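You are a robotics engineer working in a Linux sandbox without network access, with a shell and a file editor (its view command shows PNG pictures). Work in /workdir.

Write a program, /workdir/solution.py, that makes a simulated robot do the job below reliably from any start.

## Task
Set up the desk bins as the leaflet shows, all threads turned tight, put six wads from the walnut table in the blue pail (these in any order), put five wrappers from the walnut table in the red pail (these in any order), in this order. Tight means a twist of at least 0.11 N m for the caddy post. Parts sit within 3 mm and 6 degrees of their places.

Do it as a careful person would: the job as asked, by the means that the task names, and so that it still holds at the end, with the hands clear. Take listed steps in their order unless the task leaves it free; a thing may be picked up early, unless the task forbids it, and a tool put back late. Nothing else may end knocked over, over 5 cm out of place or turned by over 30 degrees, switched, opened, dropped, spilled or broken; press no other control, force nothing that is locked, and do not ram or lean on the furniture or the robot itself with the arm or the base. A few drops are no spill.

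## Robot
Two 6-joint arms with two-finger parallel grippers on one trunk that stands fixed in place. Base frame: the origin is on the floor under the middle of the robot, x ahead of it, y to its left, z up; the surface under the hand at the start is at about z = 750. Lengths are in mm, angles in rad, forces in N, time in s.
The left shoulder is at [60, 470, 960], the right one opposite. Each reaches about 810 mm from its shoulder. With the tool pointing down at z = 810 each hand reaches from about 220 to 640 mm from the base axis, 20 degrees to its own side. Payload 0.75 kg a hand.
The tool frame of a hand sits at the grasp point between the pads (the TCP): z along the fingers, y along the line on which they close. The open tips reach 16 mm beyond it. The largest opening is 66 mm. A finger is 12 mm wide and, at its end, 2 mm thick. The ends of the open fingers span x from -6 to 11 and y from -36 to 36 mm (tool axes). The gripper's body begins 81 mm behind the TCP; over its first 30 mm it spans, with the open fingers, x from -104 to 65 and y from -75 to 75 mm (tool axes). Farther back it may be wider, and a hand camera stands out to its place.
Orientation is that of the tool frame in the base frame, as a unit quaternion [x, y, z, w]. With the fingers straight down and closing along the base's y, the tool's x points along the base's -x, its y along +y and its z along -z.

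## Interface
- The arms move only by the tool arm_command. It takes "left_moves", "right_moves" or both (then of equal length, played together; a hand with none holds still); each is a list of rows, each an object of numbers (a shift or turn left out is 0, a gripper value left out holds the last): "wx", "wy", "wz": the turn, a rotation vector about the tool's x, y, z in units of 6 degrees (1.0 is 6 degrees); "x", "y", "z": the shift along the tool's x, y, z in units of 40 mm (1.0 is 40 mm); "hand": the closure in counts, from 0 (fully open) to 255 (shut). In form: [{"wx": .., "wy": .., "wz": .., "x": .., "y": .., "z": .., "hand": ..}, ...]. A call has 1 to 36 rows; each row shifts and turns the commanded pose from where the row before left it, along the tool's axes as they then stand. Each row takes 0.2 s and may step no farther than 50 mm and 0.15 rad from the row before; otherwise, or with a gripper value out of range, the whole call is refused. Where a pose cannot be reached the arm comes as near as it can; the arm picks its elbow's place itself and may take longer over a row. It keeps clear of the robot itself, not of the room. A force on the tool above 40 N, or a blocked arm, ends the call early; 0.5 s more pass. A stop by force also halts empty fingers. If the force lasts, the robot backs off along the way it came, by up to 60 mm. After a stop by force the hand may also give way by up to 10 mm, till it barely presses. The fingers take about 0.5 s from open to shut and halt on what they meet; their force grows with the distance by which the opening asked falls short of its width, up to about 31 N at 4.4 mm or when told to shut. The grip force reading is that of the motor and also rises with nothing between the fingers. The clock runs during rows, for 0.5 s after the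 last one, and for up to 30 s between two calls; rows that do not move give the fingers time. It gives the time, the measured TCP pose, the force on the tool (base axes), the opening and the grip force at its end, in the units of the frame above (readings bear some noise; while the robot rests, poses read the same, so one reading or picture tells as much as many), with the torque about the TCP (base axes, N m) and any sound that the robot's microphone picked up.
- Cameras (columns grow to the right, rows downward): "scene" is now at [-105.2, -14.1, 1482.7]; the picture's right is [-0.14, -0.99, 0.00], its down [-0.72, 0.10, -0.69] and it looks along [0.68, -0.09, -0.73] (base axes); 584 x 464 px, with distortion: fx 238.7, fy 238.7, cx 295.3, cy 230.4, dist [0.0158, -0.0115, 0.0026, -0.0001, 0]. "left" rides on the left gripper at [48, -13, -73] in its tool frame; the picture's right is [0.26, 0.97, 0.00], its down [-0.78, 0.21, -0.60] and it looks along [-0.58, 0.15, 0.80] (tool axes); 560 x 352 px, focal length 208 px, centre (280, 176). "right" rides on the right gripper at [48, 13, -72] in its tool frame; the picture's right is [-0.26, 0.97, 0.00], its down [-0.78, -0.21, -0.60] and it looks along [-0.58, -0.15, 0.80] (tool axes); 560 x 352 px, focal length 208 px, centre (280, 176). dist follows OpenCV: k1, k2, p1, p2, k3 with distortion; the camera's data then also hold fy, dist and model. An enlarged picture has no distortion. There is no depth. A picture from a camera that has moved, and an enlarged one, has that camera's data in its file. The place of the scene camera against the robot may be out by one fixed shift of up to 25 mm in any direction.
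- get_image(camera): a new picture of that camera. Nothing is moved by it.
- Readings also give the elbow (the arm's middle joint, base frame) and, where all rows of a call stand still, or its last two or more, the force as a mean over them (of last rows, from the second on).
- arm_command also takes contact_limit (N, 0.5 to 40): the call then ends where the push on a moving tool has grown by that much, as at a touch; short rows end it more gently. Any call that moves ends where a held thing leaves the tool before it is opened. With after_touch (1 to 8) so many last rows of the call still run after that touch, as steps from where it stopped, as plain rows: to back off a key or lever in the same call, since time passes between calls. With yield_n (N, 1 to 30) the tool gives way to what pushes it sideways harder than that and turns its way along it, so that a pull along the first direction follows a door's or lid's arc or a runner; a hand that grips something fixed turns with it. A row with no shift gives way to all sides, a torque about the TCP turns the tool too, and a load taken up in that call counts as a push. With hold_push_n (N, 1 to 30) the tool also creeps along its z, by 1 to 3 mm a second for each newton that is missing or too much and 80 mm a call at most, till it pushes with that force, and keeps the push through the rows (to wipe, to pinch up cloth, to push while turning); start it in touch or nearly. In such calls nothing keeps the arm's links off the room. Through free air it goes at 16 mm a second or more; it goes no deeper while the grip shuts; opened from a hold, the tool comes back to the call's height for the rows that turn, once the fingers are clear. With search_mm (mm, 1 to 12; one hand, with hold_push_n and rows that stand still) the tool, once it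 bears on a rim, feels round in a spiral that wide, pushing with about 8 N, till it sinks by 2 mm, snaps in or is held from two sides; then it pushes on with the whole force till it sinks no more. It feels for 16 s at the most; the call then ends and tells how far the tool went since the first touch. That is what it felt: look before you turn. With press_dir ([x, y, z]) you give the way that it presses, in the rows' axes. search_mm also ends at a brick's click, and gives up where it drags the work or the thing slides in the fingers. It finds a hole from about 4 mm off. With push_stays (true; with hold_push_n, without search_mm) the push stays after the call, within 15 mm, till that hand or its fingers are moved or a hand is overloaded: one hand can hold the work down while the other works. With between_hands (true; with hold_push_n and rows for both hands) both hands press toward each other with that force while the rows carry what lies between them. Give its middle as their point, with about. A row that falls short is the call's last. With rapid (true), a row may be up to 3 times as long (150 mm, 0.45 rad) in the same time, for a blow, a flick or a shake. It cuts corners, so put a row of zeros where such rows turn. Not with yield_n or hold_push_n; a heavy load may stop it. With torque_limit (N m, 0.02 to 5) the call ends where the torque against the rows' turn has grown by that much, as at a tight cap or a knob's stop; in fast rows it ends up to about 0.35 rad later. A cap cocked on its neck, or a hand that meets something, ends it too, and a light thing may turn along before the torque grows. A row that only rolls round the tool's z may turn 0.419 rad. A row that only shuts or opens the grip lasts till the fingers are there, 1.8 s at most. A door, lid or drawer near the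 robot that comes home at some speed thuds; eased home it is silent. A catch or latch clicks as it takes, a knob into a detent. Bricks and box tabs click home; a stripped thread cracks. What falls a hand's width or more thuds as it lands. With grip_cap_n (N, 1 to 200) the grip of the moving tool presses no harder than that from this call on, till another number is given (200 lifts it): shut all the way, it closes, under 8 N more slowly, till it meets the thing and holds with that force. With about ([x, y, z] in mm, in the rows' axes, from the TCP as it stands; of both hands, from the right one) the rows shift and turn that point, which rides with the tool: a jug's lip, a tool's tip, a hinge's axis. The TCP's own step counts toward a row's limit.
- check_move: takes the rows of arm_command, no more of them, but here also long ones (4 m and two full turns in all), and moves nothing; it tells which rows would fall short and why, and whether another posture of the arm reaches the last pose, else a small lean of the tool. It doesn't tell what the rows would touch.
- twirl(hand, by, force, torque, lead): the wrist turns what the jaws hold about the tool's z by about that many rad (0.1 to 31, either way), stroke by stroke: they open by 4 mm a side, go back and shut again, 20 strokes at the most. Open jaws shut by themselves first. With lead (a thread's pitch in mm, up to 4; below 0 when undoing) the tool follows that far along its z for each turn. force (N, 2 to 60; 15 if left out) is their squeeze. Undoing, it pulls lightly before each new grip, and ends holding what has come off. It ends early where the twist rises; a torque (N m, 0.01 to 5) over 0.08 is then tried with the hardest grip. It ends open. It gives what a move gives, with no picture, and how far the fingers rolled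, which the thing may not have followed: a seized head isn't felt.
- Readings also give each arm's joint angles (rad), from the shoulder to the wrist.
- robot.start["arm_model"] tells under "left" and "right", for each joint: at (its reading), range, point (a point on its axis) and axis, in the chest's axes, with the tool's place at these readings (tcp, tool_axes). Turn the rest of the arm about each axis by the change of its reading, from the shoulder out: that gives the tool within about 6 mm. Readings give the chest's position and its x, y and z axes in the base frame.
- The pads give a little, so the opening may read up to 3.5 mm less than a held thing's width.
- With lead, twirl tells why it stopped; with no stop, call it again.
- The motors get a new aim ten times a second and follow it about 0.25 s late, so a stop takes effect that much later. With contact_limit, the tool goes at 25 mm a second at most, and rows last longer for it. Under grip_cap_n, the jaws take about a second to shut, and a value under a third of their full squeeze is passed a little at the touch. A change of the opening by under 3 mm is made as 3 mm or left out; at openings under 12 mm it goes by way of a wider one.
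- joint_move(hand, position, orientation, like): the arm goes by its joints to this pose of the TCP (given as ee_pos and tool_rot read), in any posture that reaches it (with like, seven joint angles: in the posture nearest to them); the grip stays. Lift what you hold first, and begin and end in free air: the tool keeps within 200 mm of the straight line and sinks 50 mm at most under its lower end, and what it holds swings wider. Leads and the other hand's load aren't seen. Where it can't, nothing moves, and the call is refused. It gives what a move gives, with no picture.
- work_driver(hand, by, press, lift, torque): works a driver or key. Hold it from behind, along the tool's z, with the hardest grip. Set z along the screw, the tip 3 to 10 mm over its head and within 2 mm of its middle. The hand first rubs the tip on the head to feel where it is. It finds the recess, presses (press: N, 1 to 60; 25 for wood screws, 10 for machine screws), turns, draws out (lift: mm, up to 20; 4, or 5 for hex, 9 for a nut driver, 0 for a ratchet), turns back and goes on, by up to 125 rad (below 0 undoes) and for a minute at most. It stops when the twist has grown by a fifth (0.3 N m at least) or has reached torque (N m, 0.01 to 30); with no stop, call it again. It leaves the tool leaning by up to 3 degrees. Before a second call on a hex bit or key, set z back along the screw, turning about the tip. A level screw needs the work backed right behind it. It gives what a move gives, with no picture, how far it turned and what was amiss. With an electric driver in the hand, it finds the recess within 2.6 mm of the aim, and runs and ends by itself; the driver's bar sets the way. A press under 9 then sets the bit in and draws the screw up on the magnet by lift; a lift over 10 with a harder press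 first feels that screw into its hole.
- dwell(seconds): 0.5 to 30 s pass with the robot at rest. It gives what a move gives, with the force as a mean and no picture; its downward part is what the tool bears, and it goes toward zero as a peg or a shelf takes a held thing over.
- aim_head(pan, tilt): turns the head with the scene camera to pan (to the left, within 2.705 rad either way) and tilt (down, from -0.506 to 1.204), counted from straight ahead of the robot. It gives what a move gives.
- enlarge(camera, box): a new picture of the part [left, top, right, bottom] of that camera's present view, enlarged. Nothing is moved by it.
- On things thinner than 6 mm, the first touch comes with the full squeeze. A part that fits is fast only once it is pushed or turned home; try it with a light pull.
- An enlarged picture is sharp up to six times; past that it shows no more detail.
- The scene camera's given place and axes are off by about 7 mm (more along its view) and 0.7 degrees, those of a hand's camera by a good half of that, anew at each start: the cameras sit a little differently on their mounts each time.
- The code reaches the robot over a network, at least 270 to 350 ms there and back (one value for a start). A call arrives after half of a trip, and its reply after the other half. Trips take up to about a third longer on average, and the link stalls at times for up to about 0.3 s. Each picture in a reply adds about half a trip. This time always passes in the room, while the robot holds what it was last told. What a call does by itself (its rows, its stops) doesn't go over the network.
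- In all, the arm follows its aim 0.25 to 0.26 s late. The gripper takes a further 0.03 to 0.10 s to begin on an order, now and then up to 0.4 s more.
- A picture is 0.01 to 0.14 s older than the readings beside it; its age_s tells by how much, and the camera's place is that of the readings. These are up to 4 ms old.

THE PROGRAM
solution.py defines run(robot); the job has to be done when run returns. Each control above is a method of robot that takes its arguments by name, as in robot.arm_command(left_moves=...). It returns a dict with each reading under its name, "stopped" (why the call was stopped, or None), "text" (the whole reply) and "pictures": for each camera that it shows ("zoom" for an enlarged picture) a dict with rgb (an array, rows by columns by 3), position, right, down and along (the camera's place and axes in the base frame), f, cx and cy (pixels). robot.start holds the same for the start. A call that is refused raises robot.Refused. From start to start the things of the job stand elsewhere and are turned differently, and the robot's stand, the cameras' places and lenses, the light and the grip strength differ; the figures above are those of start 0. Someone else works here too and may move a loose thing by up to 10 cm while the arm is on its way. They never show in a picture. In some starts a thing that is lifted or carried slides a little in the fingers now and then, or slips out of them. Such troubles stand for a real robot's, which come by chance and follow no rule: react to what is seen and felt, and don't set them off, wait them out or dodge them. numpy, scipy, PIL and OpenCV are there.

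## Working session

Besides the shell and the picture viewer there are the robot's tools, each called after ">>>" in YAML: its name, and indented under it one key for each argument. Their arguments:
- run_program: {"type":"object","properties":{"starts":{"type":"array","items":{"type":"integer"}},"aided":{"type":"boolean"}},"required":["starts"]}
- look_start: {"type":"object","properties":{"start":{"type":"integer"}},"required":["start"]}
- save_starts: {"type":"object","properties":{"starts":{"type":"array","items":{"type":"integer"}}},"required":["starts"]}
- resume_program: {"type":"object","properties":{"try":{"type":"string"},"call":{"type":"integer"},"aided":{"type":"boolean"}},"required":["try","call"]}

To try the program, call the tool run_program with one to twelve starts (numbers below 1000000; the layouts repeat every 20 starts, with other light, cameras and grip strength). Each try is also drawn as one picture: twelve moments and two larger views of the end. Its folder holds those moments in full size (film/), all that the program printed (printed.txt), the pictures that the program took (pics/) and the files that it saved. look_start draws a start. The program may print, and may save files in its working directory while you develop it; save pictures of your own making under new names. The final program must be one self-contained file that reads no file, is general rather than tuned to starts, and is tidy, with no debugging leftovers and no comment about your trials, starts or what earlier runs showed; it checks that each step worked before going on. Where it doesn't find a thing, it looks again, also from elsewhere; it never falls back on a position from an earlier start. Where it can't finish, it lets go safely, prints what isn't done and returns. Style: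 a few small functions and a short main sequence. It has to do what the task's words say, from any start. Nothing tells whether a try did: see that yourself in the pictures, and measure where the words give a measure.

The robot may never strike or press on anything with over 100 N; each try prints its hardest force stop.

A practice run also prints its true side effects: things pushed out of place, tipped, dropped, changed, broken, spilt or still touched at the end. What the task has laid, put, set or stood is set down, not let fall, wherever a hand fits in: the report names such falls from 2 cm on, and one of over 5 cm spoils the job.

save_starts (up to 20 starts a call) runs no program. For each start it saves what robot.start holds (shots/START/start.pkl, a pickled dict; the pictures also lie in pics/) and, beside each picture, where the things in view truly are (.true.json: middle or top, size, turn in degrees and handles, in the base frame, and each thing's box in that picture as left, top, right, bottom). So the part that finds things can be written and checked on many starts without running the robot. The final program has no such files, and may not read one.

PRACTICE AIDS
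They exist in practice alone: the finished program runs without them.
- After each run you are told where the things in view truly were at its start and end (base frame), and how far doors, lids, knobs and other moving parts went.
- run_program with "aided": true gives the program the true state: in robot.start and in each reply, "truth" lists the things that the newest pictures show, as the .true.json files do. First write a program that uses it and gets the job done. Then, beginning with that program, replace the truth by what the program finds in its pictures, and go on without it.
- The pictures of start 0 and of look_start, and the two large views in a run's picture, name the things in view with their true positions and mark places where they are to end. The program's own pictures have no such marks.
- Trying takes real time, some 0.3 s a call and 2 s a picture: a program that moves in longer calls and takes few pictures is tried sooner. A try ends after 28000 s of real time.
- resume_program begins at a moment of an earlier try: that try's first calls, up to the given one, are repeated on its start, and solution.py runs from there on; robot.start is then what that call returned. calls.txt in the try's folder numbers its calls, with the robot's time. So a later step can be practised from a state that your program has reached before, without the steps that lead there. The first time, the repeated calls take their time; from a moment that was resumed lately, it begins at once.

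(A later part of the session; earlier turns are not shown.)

```bash
cd /workdir && cat src/30_vision.py
```

```text
# ---------------------------------------------------------------- seeing

HUES = {'red': (-5, 14, 0.42), 'orange': (25, 11, 0.58), 'yellow': (54, 16, 0.35),
        'green': (130, 35, 0.25), 'blue': (217, 18, 0.45)}  # hue, its spread, least saturation
ON_TABLE = np.array([30, 30, 0.01, 1e-5, 1e-5, 0.3])  # how far a pose may differ from its guess
AHEAD = np.array([5, 0.01, 0.01, 1e-5, 1e-5, 1e-5])
FREE = np.array([30, 30, 30, 0.3, 0.3, 0.3])


class View:
    """A picture and the pose of its camera; hidden marks the pixels that show the robot's fingers."""

    def __init__(self, picture, pose):
        self.rgb = cv2.GaussianBlur(picture['rgb'].astype(np.float32), (0, 0), 0.9)
        self.hsv = cv2.cvtColor(self.rgb, cv2.COLOR_RGB2HSV)
        self.f, self.centre, self.pose = picture['f'], np.array([picture['cx'], picture['cy']]) - 0.5, pose
        self.hidden = np.zeros(self.rgb.shape[:2], np.uint8)
        self.masks = {}

    def project(self, points):
        local = (points - self.pose[:3, 3]) @ self.pose[:3, :3]
        return self.centre + self.f * local[..., :2] / np.maximum(local[..., 2:], 5)

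    def at_height(self, pixels, z):
        ray = np.insert((np.asarray(pixels) - self.centre) / self.f, 2, 1, axis=-1) @ self.pose[:3, :3].T
        return self.pose[:3, 3] + ray * (z - self.pose[2, 3]) / np.minimum(ray[..., 2:], -0.05)

    def scale(self, points):
        """Pixels to the mm."""
        return self.f / np.maximum((points - self.pose[:3, 3]) @ self.pose[:3, 2], 5)

    def mask(self, colour):
        if colour not in self.masks:
            hue, saturation, value = cv2.split(self.hsv)
            if colour == 'any':
                mask = value >= 0
            elif colour in ('grey', 'lit'):
                mask = (saturation < 0.42) & (self.rgb[..., 0] - self.rgb[..., 2] < 0.08 * value + 1)
            else:
                middle, spread, least = HUES[colour]
                mask = (abs((hue - middle + 180) % 360 - 180) < spread) & (saturation > least) & (value > 14)
            self.masks[colour] = (mask & (self.hidden == 0)).astype(np.uint8)
        return self.masks[colour]

    def cover(self, points, image=None, value=1):
        """Paints the convex hull of the points."""
        image = np.zeros_like(self.hidden) if image is None else image
        hull = cv2.convexHull(np.clip(self.project(points) * 16, -1e6, 1e6).round().astype(np.int32))
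        return cv2.fillConvexPoly(image, hull, value, shift=4)

    def silhouette(self, part, pose, colour=None, above=0):
        image = np.zeros_like(self.hidden)
        for piece in (piece for piece in part.pieces if piece.colour != 'lit'):
            area = self.cover(apply(pose, piece.above(above)))
            if piece.window is not None:
                area &= self.cover(apply(pose, piece.window))
            image[area > 0] = not piece.hole and colour in (None, piece.colour)
        return image


def sample(image, pixels, outside=0):
    pixels = pixels.astype(np.float32)
    return cv2.remap(image, pixels[..., 0], pixels[..., 1], cv2.INTER_LINEAR, borderValue=outside)


def depth_in(hull, pixels):
    """How far the pixels lie inside a convex polygon."""
    along = unit(np.roll(hull, -1, 0) - hull)
    inward = np.stack([-along[:, 1], along[:, 0]], 1)
    return (pixels @ inward.T - (hull * inward).sum(1)).min(1)


def hull_of(view, points):
    pixels = view.project(points)
    order = cv2.convexHull(pixels.astype(np.float32), returnPoints=False)[:, 0]
    return order, pixels[order]


def outline(view, part, pose):
    """For each piece: its colour, the points on its visible outline and their outward normals in the picture."""
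    hulls = {piece: hull_of(view, apply(pose, piece.corners)) for piece in part.pieces}
    for index, (piece, (order, hull)) in enumerate(hulls.items()):
        steps = np.roll(hull, -1, 0) - hull
        ends = np.cumsum(np.linalg.norm(steps, axis=1))
        places = np.interp(np.linspace(0, ends[-1], int(np.clip(ends[-1] / 5, 24, 160)), endpoint=False),
                           np.r_[0, ends], np.arange(len(ends) + 1))
        side = places.astype(int)
        corners = piece.corners[order]
        points = corners[side] + (np.roll(corners, -1, 0) - corners)[side] * (places - side)[:, None]
        normals = unit(np.stack([steps[side, 1], -steps[side, 0]], 1))
        pixels = view.project(apply(pose, points))
        seen = points[:, 2] >= part.sunk
        if piece.window is None:
            covers = [cover for other, (_, cover) in hulls.items() if other is not piece and other.window is None]
        else:
            seen &= depth_in(hull_of(view, apply(pose, piece.window))[1], pixels) > 2
            covers = [hull_of(view, apply(pose, other.above(points[0, 2])))[1] for other in part.pieces[index:]
                      if other.window is None and other.corners[:, 2].max() > points[0, 2] + 1]
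        for cover in covers:
            seen &= depth_in(cover, pixels) < -1
        if seen.any() and piece.colour != 'cover':
            yield piece.colour, points[seen], normals[seen] * (-1 if piece.hole else 1)


def find_edges(view, colour, pixels, normals, reach):
    """Seeks the edge of a colour along each normal; gives where it is, whether it was found, and whether it is in view."""
    offsets = np.arange(-reach - 3, reach + 3.1, 0.5)
    line = pixels[:, None] + normals[:, None] * offsets[:, None]
    across = 1.5 * np.stack([-normals[:, 1], normals[:, 0]], 1)[:, None]
    rgb = sum(sample(view.rgb, line + k * across) for k in (-1, 0, 1)) / 3
    steps, inside = rgb[:, 5:-7] - rgb[:, 7:-5], sample(view.mask(colour).astype(np.float32), line)
    slope = steps.mean(2) if colour == 'lit' else np.linalg.norm(steps, axis=2)
    apart = 1 if colour == 'lit' else 1 - 0.8 * inside[:, 12:]
    free = sample((view.hidden == 0).astype(np.float32), line) > 0.99
    free = free[:, :-12] & free[:, 12:] & free[:, 6:-6]
    offsets = offsets[6:-6]
    score = slope * inside[:, :-12] * apart * free * np.exp(-0.5 * (offsets / reach) ** 2)
    score = score[:, 1:-1] * (slope[:, 1:-1] >= np.maximum(slope[:, :-2], slope[:, 2:]))
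    best, rows = score.argmax(1) + 1, np.arange(len(pixels))
    before, peak, after = (slope[rows, best + k] for k in (-1, 0, 1))
    offset = offsets[best] + 0.25 * (before - after) / np.minimum(before - 2 * peak + after, -1e-6)
    return pixels + normals * offset[:, None], score.max(1) > 0.5, free[:, len(offsets) // 2]


def fit(sights, guess, spread, reaches=(7, 4, 2, 1.2), edges=outline):
    """Draws the outline of a shape onto the edges in the pictures; sights are pairs of a view and the shape.

    Gives the pose and the share of the visible outline that lies on an edge.
    """
    pose, share = guess, 0.0
    if getattr(sights[0][1], 'round', False):
        spread = np.r_[spread[:5], 1e-5]
    for reach in reaches:
        matches, in_view = [], 0
        for view, shape in sights:
            for colour, points, normals in edges(view, shape, pose):
                placed = apply(pose, points)
                span = float(np.clip(reach * np.median(view.scale(placed)), 2, 40))
                targets, found, free = find_edges(view, colour, view.project(placed), normals, span)
                matches.append((view, points[found], normals[found], targets[found], span))
                in_view += free.sum()
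        for _ in range(4):
            normal, gradient, close = np.diag(spread ** -2.0), change_between(pose, guess) / spread ** 2, 0
            for view, points, normals, targets, span in matches:
                placed = apply(pose, points)
                pixels, scale = view.project(placed), view.scale(placed)
                miss = ((targets - pixels) * normals).sum(1)
                outward = -((pixels - view.centre) * normals).sum(1) / view.f
                pull = np.column_stack([normals, outward]) @ view.pose[:3, :3].T * scale[:, None]
                rows = np.hstack([pull, np.cross(placed - pose[:3, 3], pull)])
                weight = 0.3 / (1 + (miss / max(0.7, span / 4)) ** 2)
                normal += rows.T @ (rows * weight[:, None])
                gradient += rows.T @ (weight * miss)
                close += (abs(miss) < np.maximum(1.2, 0.7 * scale)).sum()
            pose = nudged(pose, np.linalg.solve(normal, gradient))
            share = close / max(in_view, 30)
    return pose, share


def best_shift(view, part, pose, slack):
    """Slides the part's silhouette over the mask of its colour; gives the best score and the pose there."""
    middle = apply(pose, [0, 0, part.height / 2])
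    margin = int(np.clip(5 * view.scale(middle), 2, 12))
    shape, whole = view.silhouette(part, pose, part.colour, part.sunk), view.silhouette(part, pose, part.colour)
    around = cv2.dilate(shape, np.ones((2 * margin + 1,) * 2, np.uint8))
    if shape.sum() < 20:
        return -1.0, pose
    x, y, width, height = cv2.boundingRect(around)
    around &= 1 - whole
    template = (shape / shape.sum() - 0.7 * around / max(around.sum(), 1))[y:y + height, x:x + width]
    pad = int(slack * view.scale(middle)) + 1
    mask = np.pad(view.mask(part.colour), pad)[y:y + height + 2 * pad, x:x + width + 2 * pad]
    scores = cv2.matchTemplate(mask.astype(np.float32), template.astype(np.float32), cv2.TM_CCORR)
    _, score, _, peak = cv2.minMaxLoc(scores)
    moved = view.at_height(view.project(middle) + np.array(peak) - pad, middle[2])
    return score, slide(*(moved - middle)) @ pose


def blobs(view, mask, z, least_area):
    """The middles, at height z, of the mask's patches that are at least so large (mm^2)."""
    _, _, stats, middles = cv2.connectedComponentsWithStats(mask)
    points = view.at_height(middles[1:], z)
    return points[stats[1:, cv2.CC_STAT_AREA] > least_area * view.scale(points) ** 2]


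def search(view, part, guesses, slack):
    """The best match of a part near any of the guessed poses, and its score."""
    score, pose = max((best_shift(view, part, guess, slack) for guess in guesses), key=lambda found: found[0], default=(-1, None))
    return (score, pose) if pose is None else best_shift(view, part, pose, 15)


def match(view, part, guess):
    """The pose of a part that is at the guess or near it; else None."""
    pose, share = fit([(view, part)], guess, ON_TABLE)
    if share < 0.6:
        pose, share = fit([(view, part)], search(view, part, [guess], 35)[1], ON_TABLE)
    return pose if share > 0.5 else None


def find_owl(view, pose):
    """The pose of a pail with the yaw that its owl shows; None where the owl does not face the camera."""
    facing = on_table(*pose[:2, 3], np.arctan2(*(view.pose - pose)[1::-1, 3]) + np.pi / 2, pose[2, 3] - TABLE)
    degrees, z = np.meshgrid(np.arange(-75, 75.1, 0.5), np.arange(36, 92.0))
    wall = (48.8 + 0.077 * z)[..., None] * np.stack([np.sin(degrees * DEG), -np.cos(degrees * DEG), 0 * z], -1)
    rgb = sample(view.rgb, view.project(apply(facing, wall + z[..., None] * [0, 0, 1]))) + 1
    pattern = np.zeros(z.shape, np.float32)
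    for middle, height, half_width, half_height, pale in OWL:
        pattern[np.hypot((degrees - middle) / half_width, (z - height) / half_height) < 1] = pale
    pattern = cv2.GaussianBlur(pattern, (0, 0), 1.5)[:, abs(degrees[0] + 5) < 18.1]
    scores = cv2.matchTemplate(rgb.min(2) / rgb.max(2), pattern, cv2.TM_CCOEFF_NORMED)[0]
    return facing @ spin(Z, (degrees[0, scores.argmax()] + 23) * DEG) if scores.max() > 0.6 else None


def stitch(tiles):
    """One picture from enlarged pictures that share a camera."""
    f = tiles[0]['f']
    corners = np.array([(np.array(corner) - [tile['cx'], tile['cy']]) * f / tile['f']
                        for tile in tiles for corner in ((0, 0), tile['rgb'].shape[1::-1])])
    cx, cy = -corners.min(0)
    rgb = np.zeros((*np.ptp(corners, axis=0).astype(int)[::-1], 3), np.uint8)
    for tile in tiles:
        k = f / tile['f']
        warp = np.array([[k, 0, cx - 0.5 - k * (tile['cx'] - 0.5)], [0, k, cy - 0.5 - k * (tile['cy'] - 0.5)]])
        cv2.warpAffine(tile['rgb'], warp, rgb.shape[1::-1], rgb, borderMode=cv2.BORDER_TRANSPARENT)
    return dict(tiles[0], rgb=rgb, cx=cx, cy=cy)


def disc(diameter):
    return cv2.getStructuringElement(cv2.MORPH_ELLIPSE, (int(diameter) | 1,) * 2)


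class TableMap:
    """A view redrawn as from straight above, at the height of the litter, without the parts that are known."""

    def __init__(self, view, xs, ys, known, whole_table=False):
        self.eye, self.cell = view.pose[:3, 3], 1.5 if whole_table else 0.5
        grid = np.meshgrid(np.arange(*xs, self.cell), np.arange(*ys, self.cell), [TABLE + 12], indexing='ij')
        self.points = np.stack(grid, -1)[:, :, 0]
        pixels = view.project(self.points)
        blur = 0.4 * self.cell * view.scale(self.points.mean((0, 1)))
        colour = np.log((8 if whole_table else 30) + sample(cv2.GaussianBlur(view.rgb, (0, 0), blur) if blur > 0.8 else view.rgb, pixels))
        covered = view.hidden | (view.hsv[..., 2] < 0.5)
        for part, pose in known.items():
            covered |= view.silhouette(part, pose)
        self.open = 1 - cv2.dilate(sample(covered, pixels, 1), self.disc(13 if whole_table else 7))
        if whole_table:
            self.open &= self.between_edges(colour)
        self.light = colour.mean(2)
        grain = abs(self.light - cv2.GaussianBlur(self.light, (0, 0), 2.5))
        self.rough = (cv2.GaussianBlur(grain, (0, 0), 2) > (0.04 if whole_table else 0.025)) & self.open
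        self.yellow = sample(view.mask('yellow'), pixels)
        self.bare = self.open & (1 - cv2.morphologyEx(self.rough, cv2.MORPH_OPEN, self.disc(10)))

    def disc(self, diameter):
        return disc(diameter / self.cell)

    def between_edges(self, colour):
        """Marks the columns between the table's left and right edge."""
        ys = self.points[0, :, 1]
        steps = np.linalg.norm(np.roll(colour, 4, 1) - np.roll(colour, -4, 1), axis=2)
        edges = ys[np.ma.median(np.ma.array(steps, mask=self.open == 0), axis=0).filled(1) > 0.13]
        return (ys > max(edges[edges < -430], default=-np.inf)) & (ys < min(edges[edges > 430], default=np.inf))

    def leaflet(self):
        """Points on the largest patterned thing at the back of the table."""
        behind = (self.points[..., 0] > 640) & (abs(self.points[..., 1]) < 470)
        _, labels, stats, _ = cv2.connectedComponentsWithStats(self.rough & behind)
        cells = labels == 1 + np.argmax(np.r_[stats[1:, cv2.CC_STAT_AREA], 0])
        return self.points[cells & (cells.sum() > 2500)][:, :2]

    def litter(self):
        """The kind and pose of each crumpled thing."""
        solid = cv2.morphologyEx(self.rough | self.yellow & self.open, cv2.MORPH_CLOSE, self.disc(8))
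        count, labels = cv2.connectedComponents(cv2.morphologyEx(solid, cv2.MORPH_OPEN, self.disc(19)))
        for label in range(1, count):
            patch = labels == label
            around = self.light[(cv2.dilate(patch.astype(np.uint8), self.disc(22)) > patch) & (self.open > 0)]
            for cells in self.split(np.argwhere(patch)):
                points, yellow, light = (layer[tuple(cells.T)] for layer in (self.points, self.yellow, self.light))
                middle = points.mean(0)
                smear = 5 * (middle - self.eye)[:2] / (middle - self.eye)[2]
                sizes, axes = np.linalg.eigh(np.cov(points[:, :2].T) - np.outer(smear, smear))
                pale = len(around) and np.percentile(light, 85) > np.median(around) + 0.05
                if len(cells) * self.cell ** 2 > 600 and sizes[1] < 28 ** 2 and (pale or yellow.mean() > 0.22):
                    yield 'wrapper' if yellow.mean() > 0.22 else 'wad', on_table(*middle[:2], np.arctan2(axes[1, 1], axes[0, 1]))

    def split(self, cells):
        """Parts a patch that is as large as two or three things."""
        count = int(len(cells) * self.cell ** 2 / 2400 + 0.4)
        if not 2 <= count <= 4:
            return [cells]
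        labels = cv2.kmeans(cells.astype(np.float32), count, None, (cv2.TERM_CRITERIA_MAX_ITER, 20, 0), 3, cv2.KMEANS_PP_CENTERS)[1]
        return [cells[labels[:, 0] == k] for k in range(count)]

    def bare_spots(self, radius):
        """Places with nothing but table for that far round."""
        room = cv2.distanceTransform(np.pad(self.bare.astype(np.uint8), 1), cv2.DIST_L2, 5)[1:-1, 1:-1] * self.cell
        return self.points[::14, ::14][room[::14, ::14] > radius][:, :2]
```

```bash
cd /workdir && cat src/40_arm.py src/50_bench.py
```

```text
# ---------------------------------------------------------------- the arms

UPPER_ARM, FOREARM, HAND = 305.9, 300.0, 199.7
JOINT_AXES = (Z, Y, Y, Z, Y, Z)
LOWEST = np.array([-2.2, -1.2, 0.36, -2.4, 0.25, -3.04])
HIGHEST = np.array([2.2, 1.39, 2.6, 2.4, 2.10, 3.04])
DOWN = spin(Y, np.pi)
STICTION = np.array([0.16, 0.7, 0.4, 0.16, 0.22, 0.18]) * DEG  # how far each joint trails its command
STIFFNESS = np.array([61, 252, 240, 47, 135, 30]) * 1000  # N mm/rad
SWAY = np.outer([-2.2, 2, -1.8, 1.6, -1.4, 1.2, -1, 0.8, -0.6, 0.4, 0], STICTION * [1, 1, -1, 1, 1, 1])
ERROR_SPREAD = np.r_[np.array([0.7, 0.7, 0.9, 2.5, 2.5, 3.5]) * DEG,  # offsets of the joints
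                     12, 12, 10, 0.5 * DEG, 0.5 * DEG,  # place of the shoulder
                     0.4, 0.4, 0.8, 0.2 * DEG, 0.2 * DEG, 0.2 * DEG]  # place of the camera
FINGER = np.array([(16, -3.5, 8, 0, 2), (-20, -14, 16, 3, 18), (-47, -26, 26, 5, 28), (-80, -26, 26, 5, 28)])  # z, xs, ys
HAND_BOXES = (((-20, 35), (-75, 75), (-115, -79)), ((35, 65), (-38, 38), (-105, -72)),
              ((-104, -20), (-38, 38), (-160, -105)), ((-38, 38), (-38, 38), (-200, -115)))


def joint_frames(angles):
    """The frames of the six joints and of the tool, seen from the shoulder."""
    frames, pose = [], np.eye(4)
    for k, (axis, length) in enumerate(zip(JOINT_AXES, (0, UPPER_ARM, FOREARM, 0, 0, HAND))):
        frames.append(pose @ spin(axis, angles[..., k]))
        pose = frames[-1] @ slide(z=length)
    return frames + [pose]


def joint_angles(tool, least_bend=0.0):
    """The angles that give the tool this pose, seen from the shoulder; a stretched arm where it is too far."""
    x, y, z = np.moveaxis(tool[..., :3, 3] - HAND * tool[..., :3, 2], -1, 0)
    bend = np.arccos(np.clip((x * x + y * y + z * z - UPPER_ARM ** 2 - FOREARM ** 2) / (2 * UPPER_ARM * FOREARM), -1, 1))
    swing, bend = np.arctan2(y, x), np.maximum(bend, least_bend)
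    lift = np.arctan2(np.hypot(x, y), z) - np.arctan2(FOREARM * np.sin(bend), UPPER_ARM + FOREARM * np.cos(bend))
    wrist = spin(Y, -lift - bend) @ spin(Z, -swing) @ tool
    return np.stack([swing, lift, bend, np.arctan2(wrist[..., 1, 2], wrist[..., 0, 2]),
                     np.arccos(np.clip(wrist[..., 2, 2], -1, 1)), np.arctan2(wrist[..., 2, 1], -wrist[..., 2, 0])], -1)


def droop(angles):
    """How far the arm's weight pulls each joint from its command."""
    outreach = np.linalg.norm(joint_frames(angles)[-1][..., :2, 3], axis=-1)
    return (np.array([0, 0.1, 0.35, 0, 0, 0]) + np.multiply.outer(outreach, [0, 0.0019, 0, 0, 0, 0])) * DEG


def leeway(angles):
    """How far the joints are from the nearest end of their ranges."""
    return np.minimum(angles - LOWEST, HIGHEST - angles).min(-1)


def paced(aims, speed):
    """Joint angles along a path through the aims, for each row of at most so many mm."""
    aims = np.vstack([np.linspace(a, b, 2 + int(abs(b - a).max() / 0.02))[:-1] for a, b in zip(aims, aims[1:])] + [aims[-1]])
    poses = joint_frames(aims)[-1]
    steps = change_between(poses[:-1], poses[1:])
    spent = np.cumsum(np.maximum(np.linalg.norm(steps[:, :3], axis=1) / speed, np.linalg.norm(steps[:, 3:], axis=1) / 0.14))
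    marks = np.linspace(0, spent[-1], 2 + int(spent[-1]))[1:]
    return np.stack([np.interp(marks, np.r_[0, spent], column) for column in aims.T], 1)


def finger_points(opening, side, depths=(16, 9, 2, -6, -14, -23, -34, -47, -63, -80)):
    sections = np.stack([np.interp(np.negative(depths), -FINGER[:, 0], column) for column in FINGER.T], 1)
    points = np.vstack([block((left, (left + right) / 2, right), (inner, outer), (z,)) for z, left, right, inner, outer in sections])
    return (points + [0, opening / 2, 0]) * [1, side, 1]


def finger_edges(view, opening, pose):
    """The outline of the fingertips in the hand's camera; pose is that of the tool, taken about the camera."""
    lines = (((13.9, 13.7, -11), (8.85, 2.8, 14.2), 12), ((6.6, 0, 16), (-2, 0, 16), 6), ((-1.8, 0.07, 14.2), (-13.9, 3.4, -20), 12))
    for (start, end, count), side in itertools.product(lines, (1, -1)):
        points = (np.linspace(start, end, count) + [0, opening / 2, 0]) * [1, side, 1] - view.pose[:3, 3]
        along = unit(np.gradient(view.project(apply(pose, points)), axis=0))
        yield 'any', points, along @ [[0, 1], [-1, 0]]


def camera_pose(picture):
    return frame(picture['position'], np.stack([picture['right'], picture['down'], picture['along']], 1))


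def zoom(robot, camera, wide, pixels, margin=8):
    """An enlarged picture that holds these pixels of the camera's wide view."""
    size = np.array(wide.rgb.shape[1::-1], float)
    pixels = np.clip(pixels + 0.5, 0, size)
    extent = size * np.clip(((np.ptp(pixels, axis=0) + 2 * margin) / size).max(), 0.07, 1)
    corner = np.clip((pixels.min(0) + pixels.max(0) - extent) / 2, 0, size - extent)
    return robot.enlarge(camera=camera, box=[*map(float, corner), *map(float, corner + extent)])['pictures']['zoom']


class Arm:
    """Moves an arm to true poses, making up for its calibrated errors and for the friction in its joints."""

    def __init__(self, robot, side):
        self.robot, self.side, self.sign = robot, side, 1 if side == 'left' else -1
        self.shoulder = slide(60, 470 * self.sign, 960)
        self.given_mount = frame((48.1, -12.7 * self.sign, -72.7), np.transpose(
            [[0.256 * self.sign, 0.9666, 0], [-0.7755, 0.2054 * self.sign, -0.597], [-0.5772, 0.1528 * self.sign, 0.8022]]))
        self.mount = self.given_mount
        self.wide = View(robot.start['pictures'][side], self.mount)
        self.error, self.sightings = np.zeros(len(ERROR_SPREAD)), []
        self.home = joint_angles(slide(220, 50 * self.sign, 120) @ DOWN)
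        self.load, self.load_pose = None, None  # the part in the hand and its pose in the tool's frame
        self.snapped = False
        self.read(robot.start)
        self.aim, self.trim = self.angles - droop(self.angles), np.zeros(6)  # the command, and what it needs beyond the droop

    def read(self, reply):
        tool = frame(reply[f'{self.side}_ee_pos'], Rotation.from_quat(reply[f'{self.side}_tool_rot']).as_matrix())
        self.angles = joint_angles(inverse(self.shoulder) @ tool)
        self.opening, self.force = reply[f'{self.side}_grip_width'], np.array(reply[f'{self.side}_contact_force'])
        self.twist = reply[f'{self.side}_wrist_torque'][Z]
        self.snapped |= 'snap' in str(reply.get('heard'))
        return reply

    def true_frames(self, angles, error=None):
        error = self.error if error is None else error
        base = nudged(self.shoulder, np.r_[error[6:11], 0])
        return [base @ pose for pose in joint_frames(angles + error[:6])]

    def angles_for(self, pose, least_bend=0.0):
        base = nudged(self.shoulder, np.r_[self.error[6:11], 0])
        return joint_angles(inverse(base) @ pose, least_bend) - self.error[:6]

    def bearing(self, pose):
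        return np.arctan2(pose[..., 1, 3] - self.shoulder[1, 3], pose[..., 0, 3] - self.shoulder[0, 3])

    @property
    def pose(self):
        return self.true_frames(self.angles)[-1]

    def command(self, rows, **options):
        reply = self.read(self.robot.arm_command(**{f'{self.side}_moves': rows}, **options))
        if reply['stopped'] or 'out of reach' in reply['text']:
            self.aim = self.angles - droop(self.angles) + self.trim
        if self.load and 'left the tool' in str(reply['stopped']):
            name, self.load = self.load.name, None
            self.back_out(min(self.opening + 16, 66))
            raise Trouble(f'the {name} has slipped out of the fingers')
        return reply

    def send(self, aims, **options):
        """Runs the command through these joint angles, one to a row; gives why it was stopped, or None."""
        poses = joint_frames(np.vstack([self.aim, aims]))[-1]
        steps = change_between(np.eye(4), inverse(poses[:-1]) @ poses[1:]) / np.repeat([40, 6 * DEG], 3)
        rows = [dict(zip(('x', 'y', 'z', 'wx', 'wy', 'wz'), map(float, step))) for step in steps]
        for first in range(0, len(rows), 36):
            reply = self.command(rows[first:first + 36], **options)
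            if reply['stopped'] or 'out of reach' in reply['text']:
                return reply['stopped'] or 'out of reach'
        self.aim = aims[-1]
        return None

    def give(self, push):
        """How far the joints give when the tool pushes straight down with this force."""
        *joints, tool = self.true_frames(self.angles)
        levers = [np.cross(joint[:3, axis], tool[:3, 3] - joint[:3, 3])[Z] for joint, axis in zip(joints, JOINT_AXES)]
        return -push * np.array(levers) / STIFFNESS

    def follow(self, path, speed=40, push=0.0, **options):
        """Moves through a list of joint angles at so many mm a row; the command leads each joint by its friction."""
        path = np.vstack([self.angles, path])
        lead = self.trim - droop(path[1:]) + STICTION * np.tanh(np.diff(path, axis=0) / (0.1 * DEG)) + self.give(push)
        aims = np.vstack([self.aim, np.stack([path[:-1] + lead, path[1:] + lead], 1).reshape(-1, 6)])
        return self.send(paced(aims, speed), **options)

    def line(self, start, end):
        """The joint angles along the straight line between two poses, or as near to it as the arm reaches."""
        change = change_between(start, end)
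        count = 2 + int(max(np.linalg.norm(change[:3]) / 20, np.linalg.norm(change[3:]) / 0.15))
        return self.angles_for(np.array([nudged(start, change * share) for share in np.linspace(0, 1, count)]), LOWEST[2] - 0.06)

    def go(self, pose, speed=15, **options):
        return self.follow(self.line(self.pose, pose)[1:], speed, **options)

    def settle(self, pose, tolerance=0.9, tries=3):
        """Corrects the command until the tool has come to this pose; a fading sway frees the joints from their friction."""
        goal = self.angles_for(pose, LOWEST[2] - 0.06)
        for _ in range(tries):
            off = change_between(self.pose, pose)
            if max(*abs(off[:3] / [1, 1, 2]), 100 * np.linalg.norm(off[3:])) < tolerance or self.send(goal - droop(goal) + self.trim + SWAY):
                break
            self.trim = self.trim + 0.7 * (goal - self.angles)

    def roll(self, angle, step, **options):
        """Turns the last joint alone to this angle, by so much a row."""
        aims = np.linspace(self.aim, np.r_[self.aim[:5], angle], 2 + int(abs(angle - self.aim[5]) / step))
        return self.send(np.vstack([aims[1:], aims[-1]]), **options)

    def relax(self):
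        """Takes the command back to where the tool is, so that it presses on nothing."""
        self.send(paced(np.array([self.aim, self.angles - droop(self.angles) + self.trim]), 20))

    def grip(self, opening, **options):
        """Opens the fingers that far; 0 shuts them on what lies between."""
        if opening == 0 or abs(opening - self.opening) > 2:
            self.command([{'hand': float(np.interp(opening, (0, 19, 35, 50, 66), (255, 180, 120, 60, 0)))}], **options)
        return self.opening

    def back_out(self, opening):
        self.grip(opening)
        self.go(self.pose @ slide(z=-45))

    def rest_at(self, angles):
        """Ends a move with a joint move, after which the commanded pose is known again."""
        tool = self.shoulder @ joint_frames(angles)[-1]
        with contextlib.suppress(self.robot.Refused):
            self.read(self.robot.joint_move(hand=self.side, position=tool[:3, 3].tolist(),
                                            orientation=Rotation.from_matrix(tool[:3, :3]).as_quat().tolist()))
            self.aim, self.trim = angles, np.zeros(6)

    def hide(self, view, whole_arm=False):
        """Marks where the fingers, or all of the arm, stand in a view."""
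        for side in (1, -1):
            fingers = finger_points(self.opening - 1.6, side, (16, -20, -48)) * [1.1, 1.04, 1.03]
            view.cover(apply(self.pose, fingers), view.hidden)
        if whole_arm:
            frames = self.true_frames(self.angles)
            for pose, box in [(frames[-1], box) for box in HAND_BOXES] + [(frames[2], ((-42, 42), (-42, 42), (0, FOREARM + 40)))]:
                view.cover(apply(pose, block(*box)), view.hidden)
        return view

    def look(self, points):
        """An enlarged view of these points from the hand's camera."""
        picture = zoom(self.robot, self.side, self.wide, self.wide.project(apply(inverse(self.pose), points)))
        self.angles = joint_angles(inverse(self.shoulder) @ camera_pose(picture) @ inverse(self.given_mount))
        return self.hide(View(picture, self.pose @ nudged(self.mount, self.error[11:])))

    def find_fingers(self):
        """Finds where the camera sits on the hand, from its pictures of the fingertips."""
        sights = []
        for opening in (36, 50, 66):
            self.grip(opening)
            picture = zoom(self.robot, self.side, self.wide, self.wide.project(block((-15, 20), (-46, 46), (-5, 16))))
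            sights.append((View(picture, self.given_mount), self.opening))
        self.mount = fit_mount(sights, self.given_mount)

    def calibrate(self):
        """Fits the arm's errors to all sightings: joint angles, a landmark's pose in the camera and its true pose."""
        angles, seen, true = map(np.array, zip(*self.sightings))

        def misses(scaled):
            error = scaled * ERROR_SPREAD
            off = change_between(true, self.true_frames(angles, error)[-1] @ nudged(self.mount, error[11:]) @ seen)
            return np.r_[(off / [0.6, 0.6, 0.8, 0.3 * DEG, 0.3 * DEG, 0.15 * DEG]).ravel(), scaled]

        self.error = least_squares(misses, self.error / ERROR_SPREAD, loss='soft_l1', f_scale=1.5).x * ERROR_SPREAD


def fit_mount(sights, mount):
    guess = slide(*mount[:3, 3])
    shifts = block(*[np.arange(-11, 11.1)] * 3)
    scores = 0
    for view, opening in sights:
        for _, points, normals in finger_edges(view, opening, guess):
            pixels = view.project(apply(guess, points[::2]) + shifts[:, None])
            step = sample(view.rgb, pixels + 4 * normals[::2]) - sample(view.rgb, pixels - 4 * normals[::2])
            scores = scores + np.minimum(np.linalg.norm(step, axis=2), 25).sum(1)
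    found, share = fit(sights, slide(*shifts[scores.argmax()]) @ guess, np.repeat([3, 0.15 * DEG], 3), (1.5, 1, 0.6), finger_edges)
    return guess @ inverse(found) @ mount


# ---------------------------------------------------------------- what is where on the table

LOOSE = (BLUE_PAIL, RED_PAIL, YELLOW_RING, GREEN_RING, KNOB, RED_SIGN, BLUE_SIGN, POST)
TABLE_X, TABLE_Y = (205, 880), (-760, 760)


class Bench:
    """The robot, and the poses of all things as they were last seen."""

    def __init__(self, robot):
        self.robot = robot
        self.left, self.right = self.arms = Arm(robot, 'left'), Arm(robot, 'right')
        self.poses, self.mounted = {}, set()
        self.wide = self.map = None
        self.decoys = []  # places where the table only looks like litter to the scene camera
        self.failures, self.chance = 0, np.random.default_rng(0)  # after a failure, other grips get their chance
        self.leaflet = np.array([[TABLE_X[1], -100], [TABLE_X[1], 100], [TABLE_X[1] + 50, 0]])

    def aim_head(self):
        self.robot.aim_head(pan=0, tilt=0.85)
        picture = self.robot.get_image(camera='scene')['pictures']['scene']
        self.wide = View(picture, camera_pose(picture))

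    def scene_view(self, picture):
        view = View(picture, self.wide.pose)
        for arm in self.arms:
            arm.hide(view, whole_arm=True)
        return view

    def look(self, points, margin=4):
        """An enlarged view of these points from the scene camera."""
        return self.scene_view(zoom(self.robot, 'scene', self.wide, self.wide.project(points), margin))

    def overview(self):
        pixels = self.wide.project(block(TABLE_X, TABLE_Y, (TABLE, TABLE + 20)))
        (left, top), (right, bottom) = np.clip([pixels.min(0), pixels.max(0)], 0, self.wide.rgb.shape[1::-1])
        cuts = np.linspace(left, right, 4)
        tiles = [zoom(self.robot, 'scene', self.wide, np.array([[a, top - 6], [b, bottom]]), 3) for a, b in zip(cuts, cuts[1:])]
        return self.scene_view(stitch(tiles))

    def place_caddy(self, pose):
        self.poses[CADDY] = on_table(*pose[:2, 3], yaw_of(pose))
        self.poses.update({part: self.poses[CADDY] @ SEATS[part] for part in self.mounted})

    def shape(self, part):
        """The part as it shows now."""
        if part is CADDY:
            return assembly(self.mounted)
        if RING_OF.get(part) in self.mounted:
            part_to_ring = inverse(SEATS[part]) @ SEATS[RING_OF[part]]
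            pieces = part.pieces + [piece.moved(part_to_ring) for piece in RING_OF[part].pieces]
            return replace(part, pieces=pieces, sunk=hidden_foot(part))
        return replace(part, sunk=hidden_foot(part)) if part in self.mounted else part

    def find_caddy(self, view, spread=ON_TABLE):
        """The caddy's pose: near where it was, or else where its blue and its red side show."""
        shape = self.shape(CADDY)
        sides = (blobs(view, view.mask(part.colour), TABLE + (75 if part in self.mounted else PLATE), 900) for part in (BLUE_PAIL, RED_PAIL))
        guesses = [on_table(*(blue + red)[:2] / 2, np.arctan2(*(red - blue)[1::-1])) @ slide(y=-WELL_Y)
                   for blue, red in itertools.product(*sides) if abs(np.linalg.norm((red - blue)[:2]) - 2 * WELL_X) < 25]
        for guess in (self.poses.get(CADDY), search(view, shape, guesses, 20)[1]):
            if guess is not None:
                pose, share = fit([(self.look(apply(guess, shape.corners)), shape)], guess, spread, (10, 7, 4, 2, 1.2, 1.2))
                if share > 0.6:
                    return pose
        raise Trouble('the caddy is not to be seen')

    def find(self, part, view):
        """Seeks a loose part on the whole table; the colour of parts that were found before is passed over."""
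        lift = RACK_FLOOR if part.sunk else 0
        seeds = blobs(view, view.mask(part.colour), TABLE + lift + (part.height + part.sunk) / 2, 250)
        if part is POST and BLUE_SIGN in self.poses:
            seeds = np.vstack([seeds, apply(self.poses[BLUE_SIGN], [0, 35, 0])])
        seeds = [seed for seed in seeds if TABLE_X[0] < seed[0] < TABLE_X[1] and TABLE_Y[0] < seed[1] < TABLE_Y[1]]
        found = [search(view, part, [on_table(*seed[:2], yaw, lift) for yaw in part.yaws], part.radius + 20) for seed in seeds]
        for _, guess in sorted((match for match in found if match[0] > 0.25), key=lambda match: -match[0]):
            pose, share = fit([(view, part)], guess, ON_TABLE)
            if 0.3 < share < 0.55:
                pose, share = fit([(self.look(apply(pose, part.corners), 8), part)], pose, ON_TABLE)
            if share > 0.45:
                return pose
        return None

    def survey(self):
        """Looks at the whole table and finds the loose parts and the litter anew, but for what an arm hides."""
        view = self.overview()
        self.poses = {part: pose for part, pose in self.poses.items() if part not in (self.left.load, self.right.load)
                      and (part in (CADDY, RACK) or (view.silhouette(part, pose) & view.hidden).any())}
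        self.place_caddy(self.find_caddy(view))
        for part in (*self.poses, *(part for part in LOOSE if part not in (*self.mounted, self.left.load, self.right.load))):
            pose = self.poses[part] if part in self.poses else self.find(part, view)
            if pose is not None:
                self.poses[part] = pose
                if part is not RACK:
                    area = cv2.dilate(view.silhouette(part, pose, above=part.sunk), disc(5))
                    for colour in {piece.colour for piece in part.pieces}:
                        view.mask(colour)[area > 0] = 0
        for part, offset in ((BLUE_SIGN, 0), (RED_SIGN, 35)):
            if part in self.poses and part not in self.mounted:
                self.poses[RACK] = self.poses[part] @ slide(0, offset, -RACK_FLOOR)
        if BLUE_SIGN not in self.poses and RED_SIGN in self.poses and RED_SIGN not in self.mounted:
            self.poses[BLUE_SIGN] = self.poses[RACK] @ slide(z=RACK_FLOOR)  # hidden behind the red one
        self.map = TableMap(view, TABLE_X, TABLE_Y, self.poses, whole_table=True)
        self.leaflet = cv2.convexHull(np.vstack([self.leaflet, self.map.leaflet()]).astype(np.float32))[:, 0]
        self.note_litter(self.map, self.decoys)

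    def note_litter(self, table_map, passed_over=()):
        known = [*passed_over, *(self.poses[piece] for piece in self.litter('wad', 'wrapper'))]
        for name, pose in table_map.litter():
            on_the_table = depth_in(self.leaflet, pose[None, :2, 3])[0] < -8 and TABLE_X[0] < pose[0, 3] < TABLE_X[1] - 60
            if on_the_table and all(distance(pose, other) > 25 for other in known):
                self.poses[scrap(name)] = pose

    def kit(self):
        return {part: pose for part, pose in self.poses.items() if part in (CADDY, RACK, *LOOSE)}

    def room(self, changes=()):
        """The room as it is, or with some things elsewhere or, for None, gone."""
        return Room({part: pose for part, pose in {**self.poses, **dict(changes)}.items() if pose is not None}, self.leaflet)

    def arm_for(self, part):
        return self.left if part in (KNOB, BLUE_PAIL, YELLOW_RING) or part.name == 'wad' else self.right

    def litter(self, *names):
        return [part for part in self.poses if part.name in names]
```

```bash
cd /workdir && cat src/60_routes.py src/75_caddy.py
```

```text
# ---------------------------------------------------------------- keeping clear

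PLATFORM_X, PLATFORM_TOP = 210.0, 835.0


def box_points(*spans):
    points = block(*(np.linspace(a, b, 2 + int((b - a) / 25)) for a, b in spans))
    return points[((points == points.min(0)) | (points == points.max(0))).any(1)]


HAND_POINTS = np.vstack([box_points(*box) for box in HAND_BOXES])


class Room:
    """The table, the robot's platform, the leaflet and the things on the table."""

    def __init__(self, poses, leaflet):
        tubes = [(*apply(pose, [x, y, 0])[:2], middle, half, pose[2, 3] + bottom, pose[2, 3] + top)
                 for part, pose in poses.items() for x, y, middle, half, bottom, top in part.tubes]
        for a, b in zip(leaflet, np.roll(leaflet, 1, 0)):
            tubes += [(x + 12, y, 0, 15, TABLE, TABLE + 330) for x, y in np.linspace(a, b, 2 + int(np.linalg.norm(b - a) / 18))[1:]]
        self.tubes = np.array(tubes, np.float32)

    def gaps(self, points, enough=40, table=TABLE):
        """The distance of each point from the nearest thing, as far as it is below enough."""
        x, y, z = np.moveaxis(points.astype(np.float32), -1, 0)
        platform = np.maximum(0.9 * (x - PLATFORM_X) + 0.4 * (z - TABLE), z - PLATFORM_TOP)
        gaps = np.minimum(np.minimum(z - table, platform), enough)
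        least, most = points.min((0, 1), initial=1e4), points.max((0, 1), initial=-1e4)
        for middle_x, middle_y, middle, half, bottom, top in self.tubes:
            span = middle + half + enough
            if not (least[0] - span < middle_x < most[0] + span and least[1] - span < middle_y < most[1] + span):
                continue
            near = (abs(x - middle_x) < span) & (abs(y - middle_y) < span) & (z < top + enough)
            beside = abs(np.hypot(x[near] - middle_x, y[near] - middle_y) - middle) - half
            above = np.maximum(z[near] - top, bottom - z[near])
            gap = np.hypot(np.maximum(beside, 0), np.maximum(above, 0)) + np.minimum(np.maximum(beside, above), 0)
            gaps[near] = np.minimum(gaps[near], gap)
        return gaps

    def clearance(self, arm, angles, opening, load=None, enough=40):
        """For each row of joint angles, how near the hand, the forearm and the load's points come to anything."""
        frames = arm.true_frames(np.reshape(angles, (-1, 6)))
        tip = np.vstack([finger_points(opening, 1), finger_points(opening, -1), np.empty((0, 3)) if load is None else load])
        forearm = apply(frames[2], block((0,), (0,), np.linspace(120, FOREARM, 5)))
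        return np.min([self.gaps(apply(frames[-1], tip), enough, TABLE - 10).min(1),
                       self.gaps(apply(frames[-1], HAND_POINTS), enough + 4).min(1) - 4,
                       self.gaps(forearm, enough + 50).min(1) - 50], 0)


def load_points(arm):
    if arm.load is None:
        return None
    corners = arm.load.corners
    return apply(arm.load_pose, corners[::1 + len(corners) // 80])


def way_out(arm, pose, height, outreach):
    """Joint angles that lead from a pose straight up to this height, and then in to this distance from the shoulder."""
    top, outward = slide(z=max(height - pose[2, 3], 0)) @ pose, (pose - arm.shoulder)[:2, 3]
    inner = slide(*outward * min(outreach / np.linalg.norm(outward) - 1, 0)) @ top
    return np.vstack([arm.line(pose, top), arm.line(top, inner)])


def route(room, arm, goal, margin):
    """The lowest way up, over and down to the goal's joint angles that keeps clear, else the clearest."""
    start, end = arm.pose, arm.true_frames(goal)[-1]
    at_ends = room.clearance(arm, [arm.angles, goal], arm.opening, load_points(arm), margin)
    options = []
    for height, outreach in itertools.product(min(start[2, 3], end[2, 3]) + np.arange(0, 360, 20), (np.inf, 560)):
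        up, down = way_out(arm, start, height, outreach), way_out(arm, end, height, outreach)[::-1]
        over = np.linspace(up[-1], down[0], 2 + int(abs(down[0] - up[-1]).max() / 0.05))
        path = np.vstack([up, over, down])
        needed = np.repeat([0.7 * at_ends[0] - 1, margin - 1, 0.7 * at_ends[1] - 1], [len(up), len(over), len(down)])
        gaps = room.clearance(arm, path, arm.opening, load_points(arm), margin)
        if leeway(path).min() > -0.15 and abs(path[:, 5]).max() < HIGHEST[5]:
            if (gaps >= needed).all():
                return path
            options.append(((gaps - np.minimum(needed, 8)).min(), path))
    spare, path = max(options, key=lambda option: option[0], default=(-99, None))
    if spare < -4:
        raise Trouble(f'the {arm.side} arm has no clear way')
    return path


def travel(bench, arm, goal, margin=22):
    """Takes the hand, and what it holds, to these joint angles."""
    if abs(goal - arm.angles).max() > 0.02:
        stopped = arm.follow(route(bench.room(), arm, goal, margin), 30 if arm.load else 42)
        if stopped:
            raise Trouble(f'the {arm.side} arm was stopped: {stopped}')


def park(bench, but=None):
    """Takes the empty hands out of the scene camera's sight."""
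    for arm in bench.arms:
        if arm is not but and not arm.load and abs(arm.home - arm.angles).max() > 0.05:
            travel(bench, arm, arm.home)
            arm.rest_at(arm.home)


# ---------------------------------------------------------------- calibrating the arms

def views_onto(bench, arm, place, most_slant, ranges, margin):
    """Joint angles, drawn at random, that show this place to the hand's camera."""
    bearing, slant, roll, away = np.random.default_rng(len(arm.sightings)).uniform(
        (-np.pi, 0, -np.pi, ranges[0]), (np.pi, most_slant, np.pi, ranges[1]), (2500, 4)).T
    tools = (place @ spin(Z, bearing) @ spin(Y, slant) @ slide(z=away) @ DOWN @ spin(Z, roll)
             @ spin(Y, 20 * DEG) @ slide(*-arm.mount[:3, 3]))
    angles = arm.angles_for(tools)
    good = (leeway(angles) > 0.1) & (abs(angles[:, 3]) < 1.3) & (tools[:, 2, 2] < -0.5) & (tools[:, 1, 3] * arm.sign > -200)
    angles = angles[good][:300]
    return angles[bench.room().clearance(arm, angles, 66, enough=margin + 1) > margin]


def viewpoints(bench, arm, count, margin):
    """Joint angles that show the caddy to the hand's camera, as unlike each other and the earlier ones as may be."""
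    angles = views_onto(bench, arm, bench.poses[CADDY], 58 * DEG, (190, 380), margin)
    chosen = [sighting[0] for sighting in arm.sightings] or [arm.home]
    for _ in range(min(count, len(angles))):
        unlike = np.linalg.norm((angles[:, None] - chosen) * [1.5, 1.5, 1.5, 1.2, 1.2, 0.5], axis=2).min(1)
        chosen.append(angles[unlike.argmax()])
    return sorted(chosen[max(len(arm.sightings), 1):], key=lambda angles: angles[5])


def sight_caddy(bench, arm):
    """Finds the caddy in the hand's camera, and refits the arm's errors so that it lies where the scene camera saw it."""
    caddy, rough = bench.poses[CADDY], len(arm.sightings) < 3
    view = arm.look(apply(caddy, block((-150, 150), (-74, 74), (0, 30)) * (1.35 if rough else 1.05)))
    guess = search(view, CADDY, [caddy @ spin(Z, turn * DEG) for turn in (-6, 0, 6)], 70)[1] if rough else caddy
    pose, share = fit([(view, CADDY)], guess, FREE, (14, 8, 4, 2, 1.2, 1.2) if rough else (6, 4, 2, 1.2, 1.2))
    if share > 0.6:
        arm.sightings.append((arm.angles, inverse(view.pose) @ pose, caddy))
        arm.calibrate()


def calibrate(bench, arm, count, margin):
    goal = len(arm.sightings) + count - 1
    for _ in range(3):
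        for angles in viewpoints(bench, arm, goal + 1 - len(arm.sightings), margin):
            travel(bench, arm, angles, margin - 10)
            sight_caddy(bench, arm)
        if len(arm.sightings) >= goal:
            return park(bench)
    raise Trouble(f"the {arm.side} hand's camera does not find the caddy")


def get_ready(bench):
    for arm in bench.arms:
        start = arm.pose
        arm.follow(np.vstack([arm.line(start, slide(z=max(1040 - start[2, 3], 0)) @ start), arm.home]))
        arm.rest_at(arm.home)
    bench.aim_head()
    seen = bench.find_caddy(bench.overview(), FREE)
    bench.place_caddy(seen)
    bench.wide.pose = bench.poses[CADDY] @ inverse(seen) @ bench.wide.pose
    bench.survey()
    for arm in bench.arms:
        arm.find_fingers()
        calibrate(bench, arm, 5, 60)


# ---------------------------------------------------------------- bringing the caddy within reach of both arms

WORK_X, WORK_YAW, TURNING_X = 338.0, -90 * DEG, 400.0
BY_BOTH_WELLS = Grips(from_above(slide(0, WELL_Y, 28) @ spin(Z, np.pi / 2), LEANS[2:-2]), 66, (50, 60))
BY_ONE_WALL = Grips(resting(from_above(slide([[-WELL_X], [WELL_X]], WELL_Y) @ all_round(54.5, 0)), 0, PLATE + 5), 26, (2.5, 10))
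BY_ONE_WALL.costs += np.linalg.norm(BY_ONE_WALL.poses[:, :2, 3], axis=1) / 40
FOOTPRINT = box_points((-150, 150), (-74, 74), (10, 25))


def workplace(bench):
    """The caddy's place: as far to the right of the middle as the right hand needs to stand upright over the post."""
    places = on_table(WORK_X, np.arange(0, -61, -5), WORK_YAW)
    elbow = bench.right.angles_for(places @ SEATS[POST] @ GRIPS['post'].upright().poses[0] @ slide(z=-HEADROOM))[:, 2]
    return places[np.argmax(np.minimum(elbow, 0.62))]


def turn_to_go(pose):
    return wrap(WORK_YAW - yaw_of(pose))


def caddy_lane(pose, goal):
    """The outline of the ground that the caddy will cross, and that the hands need beside it."""
    areas = [apply(pose, FOOTPRINT * [1.1, 1, 1]), apply(goal, FOOTPRINT * [1.25, 1.2, 1])]
    if abs(turn_to_go(pose)) > 35 * DEG:
        areas.append(circle(180, 0, TURNING_X))
    return cv2.convexHull(np.vstack(areas)[:, :2].astype(np.float32))[:, 0]


def clear_lane(bench):
    """Moves the small things out of the caddy's way, each to the side of the arm that will need it."""
    lane = caddy_lane(bench.poses[CADDY], workplace(bench))
    behind = bench.poses[CADDY][0, 3] + 40
    for _ in range(20):
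        in_way = [part for part, pose in bench.poses.items() if part is not CADDY and part is not RACK and not part.sunk
                  and depth_in(lane, pose[None, :2, 3])[0] > -min(part.radius, 30) and pose[0, 3] < behind]
        if not in_way:
            return
        if not any(move_aside(bench, part, lane, wanted) for wanted in (True, False) for part in in_way):
            raise Trouble(f"the {in_way[0].name} is in the caddy's way")


def move_aside(bench, part, lane, to_its_side):
    arm = bench.arm_for(part)
    spots = free_spots(bench, part, np.array([330, 330 * arm.sign]) if to_its_side else bench.poses[part][:2, 3], lane)
    return shift_to(bench, part, spots[in_easy_reach(arm, spots)] if to_its_side else spots, lambda place: True)


def next_stages(pose, goal):
    """Where the caddy might go next and by which grips, the best first."""
    x, y, yaw, turn = pose[0, 3], pose[1, 3], yaw_of(pose), turn_to_go(pose)
    if abs(turn) < 35 * DEG:
        yield goal, BY_BOTH_WELLS
    else:
        for share in (1, 0.5):
            if x < TURNING_X + 40:
                yield on_table(TURNING_X, 0, yaw + share * np.clip(turn, -100 * DEG, 100 * DEG)), BY_BOTH_WELLS
        yield on_table(TURNING_X, 0, yaw), BY_BOTH_WELLS
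    for grips, step, share in itertools.product((BY_BOTH_WELLS, BY_ONE_WALL), (130, 70), (1, 0.4)):
        if x > TURNING_X + 20:
            yield on_table(max(x - step, TURNING_X), y * share, yaw), grips
    yield on_table(x + 15, y + np.sign(y) * 40, yaw), BY_ONE_WALL


def drag_once(bench):
    others = bench.room({CADDY: None, **dict.fromkeys(bench.mounted)})
    for goal, grips in next_stages(bench.poses[CADDY], workplace(bench)):
        gaps = others.gaps(apply(between(bench.poses[CADDY], goal), FOOTPRINT), table=0).min(1)
        if gaps.min() > min(gaps[0] - 2, 8) and lead_to(bench, CADDY, grips, goal):
            return
    raise Trouble('there is no way to draw the caddy nearer')


def fetch_caddy(bench):
    for _ in range(8):
        if (abs(change_between(bench.poses[CADDY], workplace(bench))) < [9, 12, 1, 1, 1, 5 * DEG]).all():
            return
        clear_lane(bench)
        drag_once(bench)
        park(bench)
        bench.survey()
    raise Trouble('the caddy does not come to its place')
```

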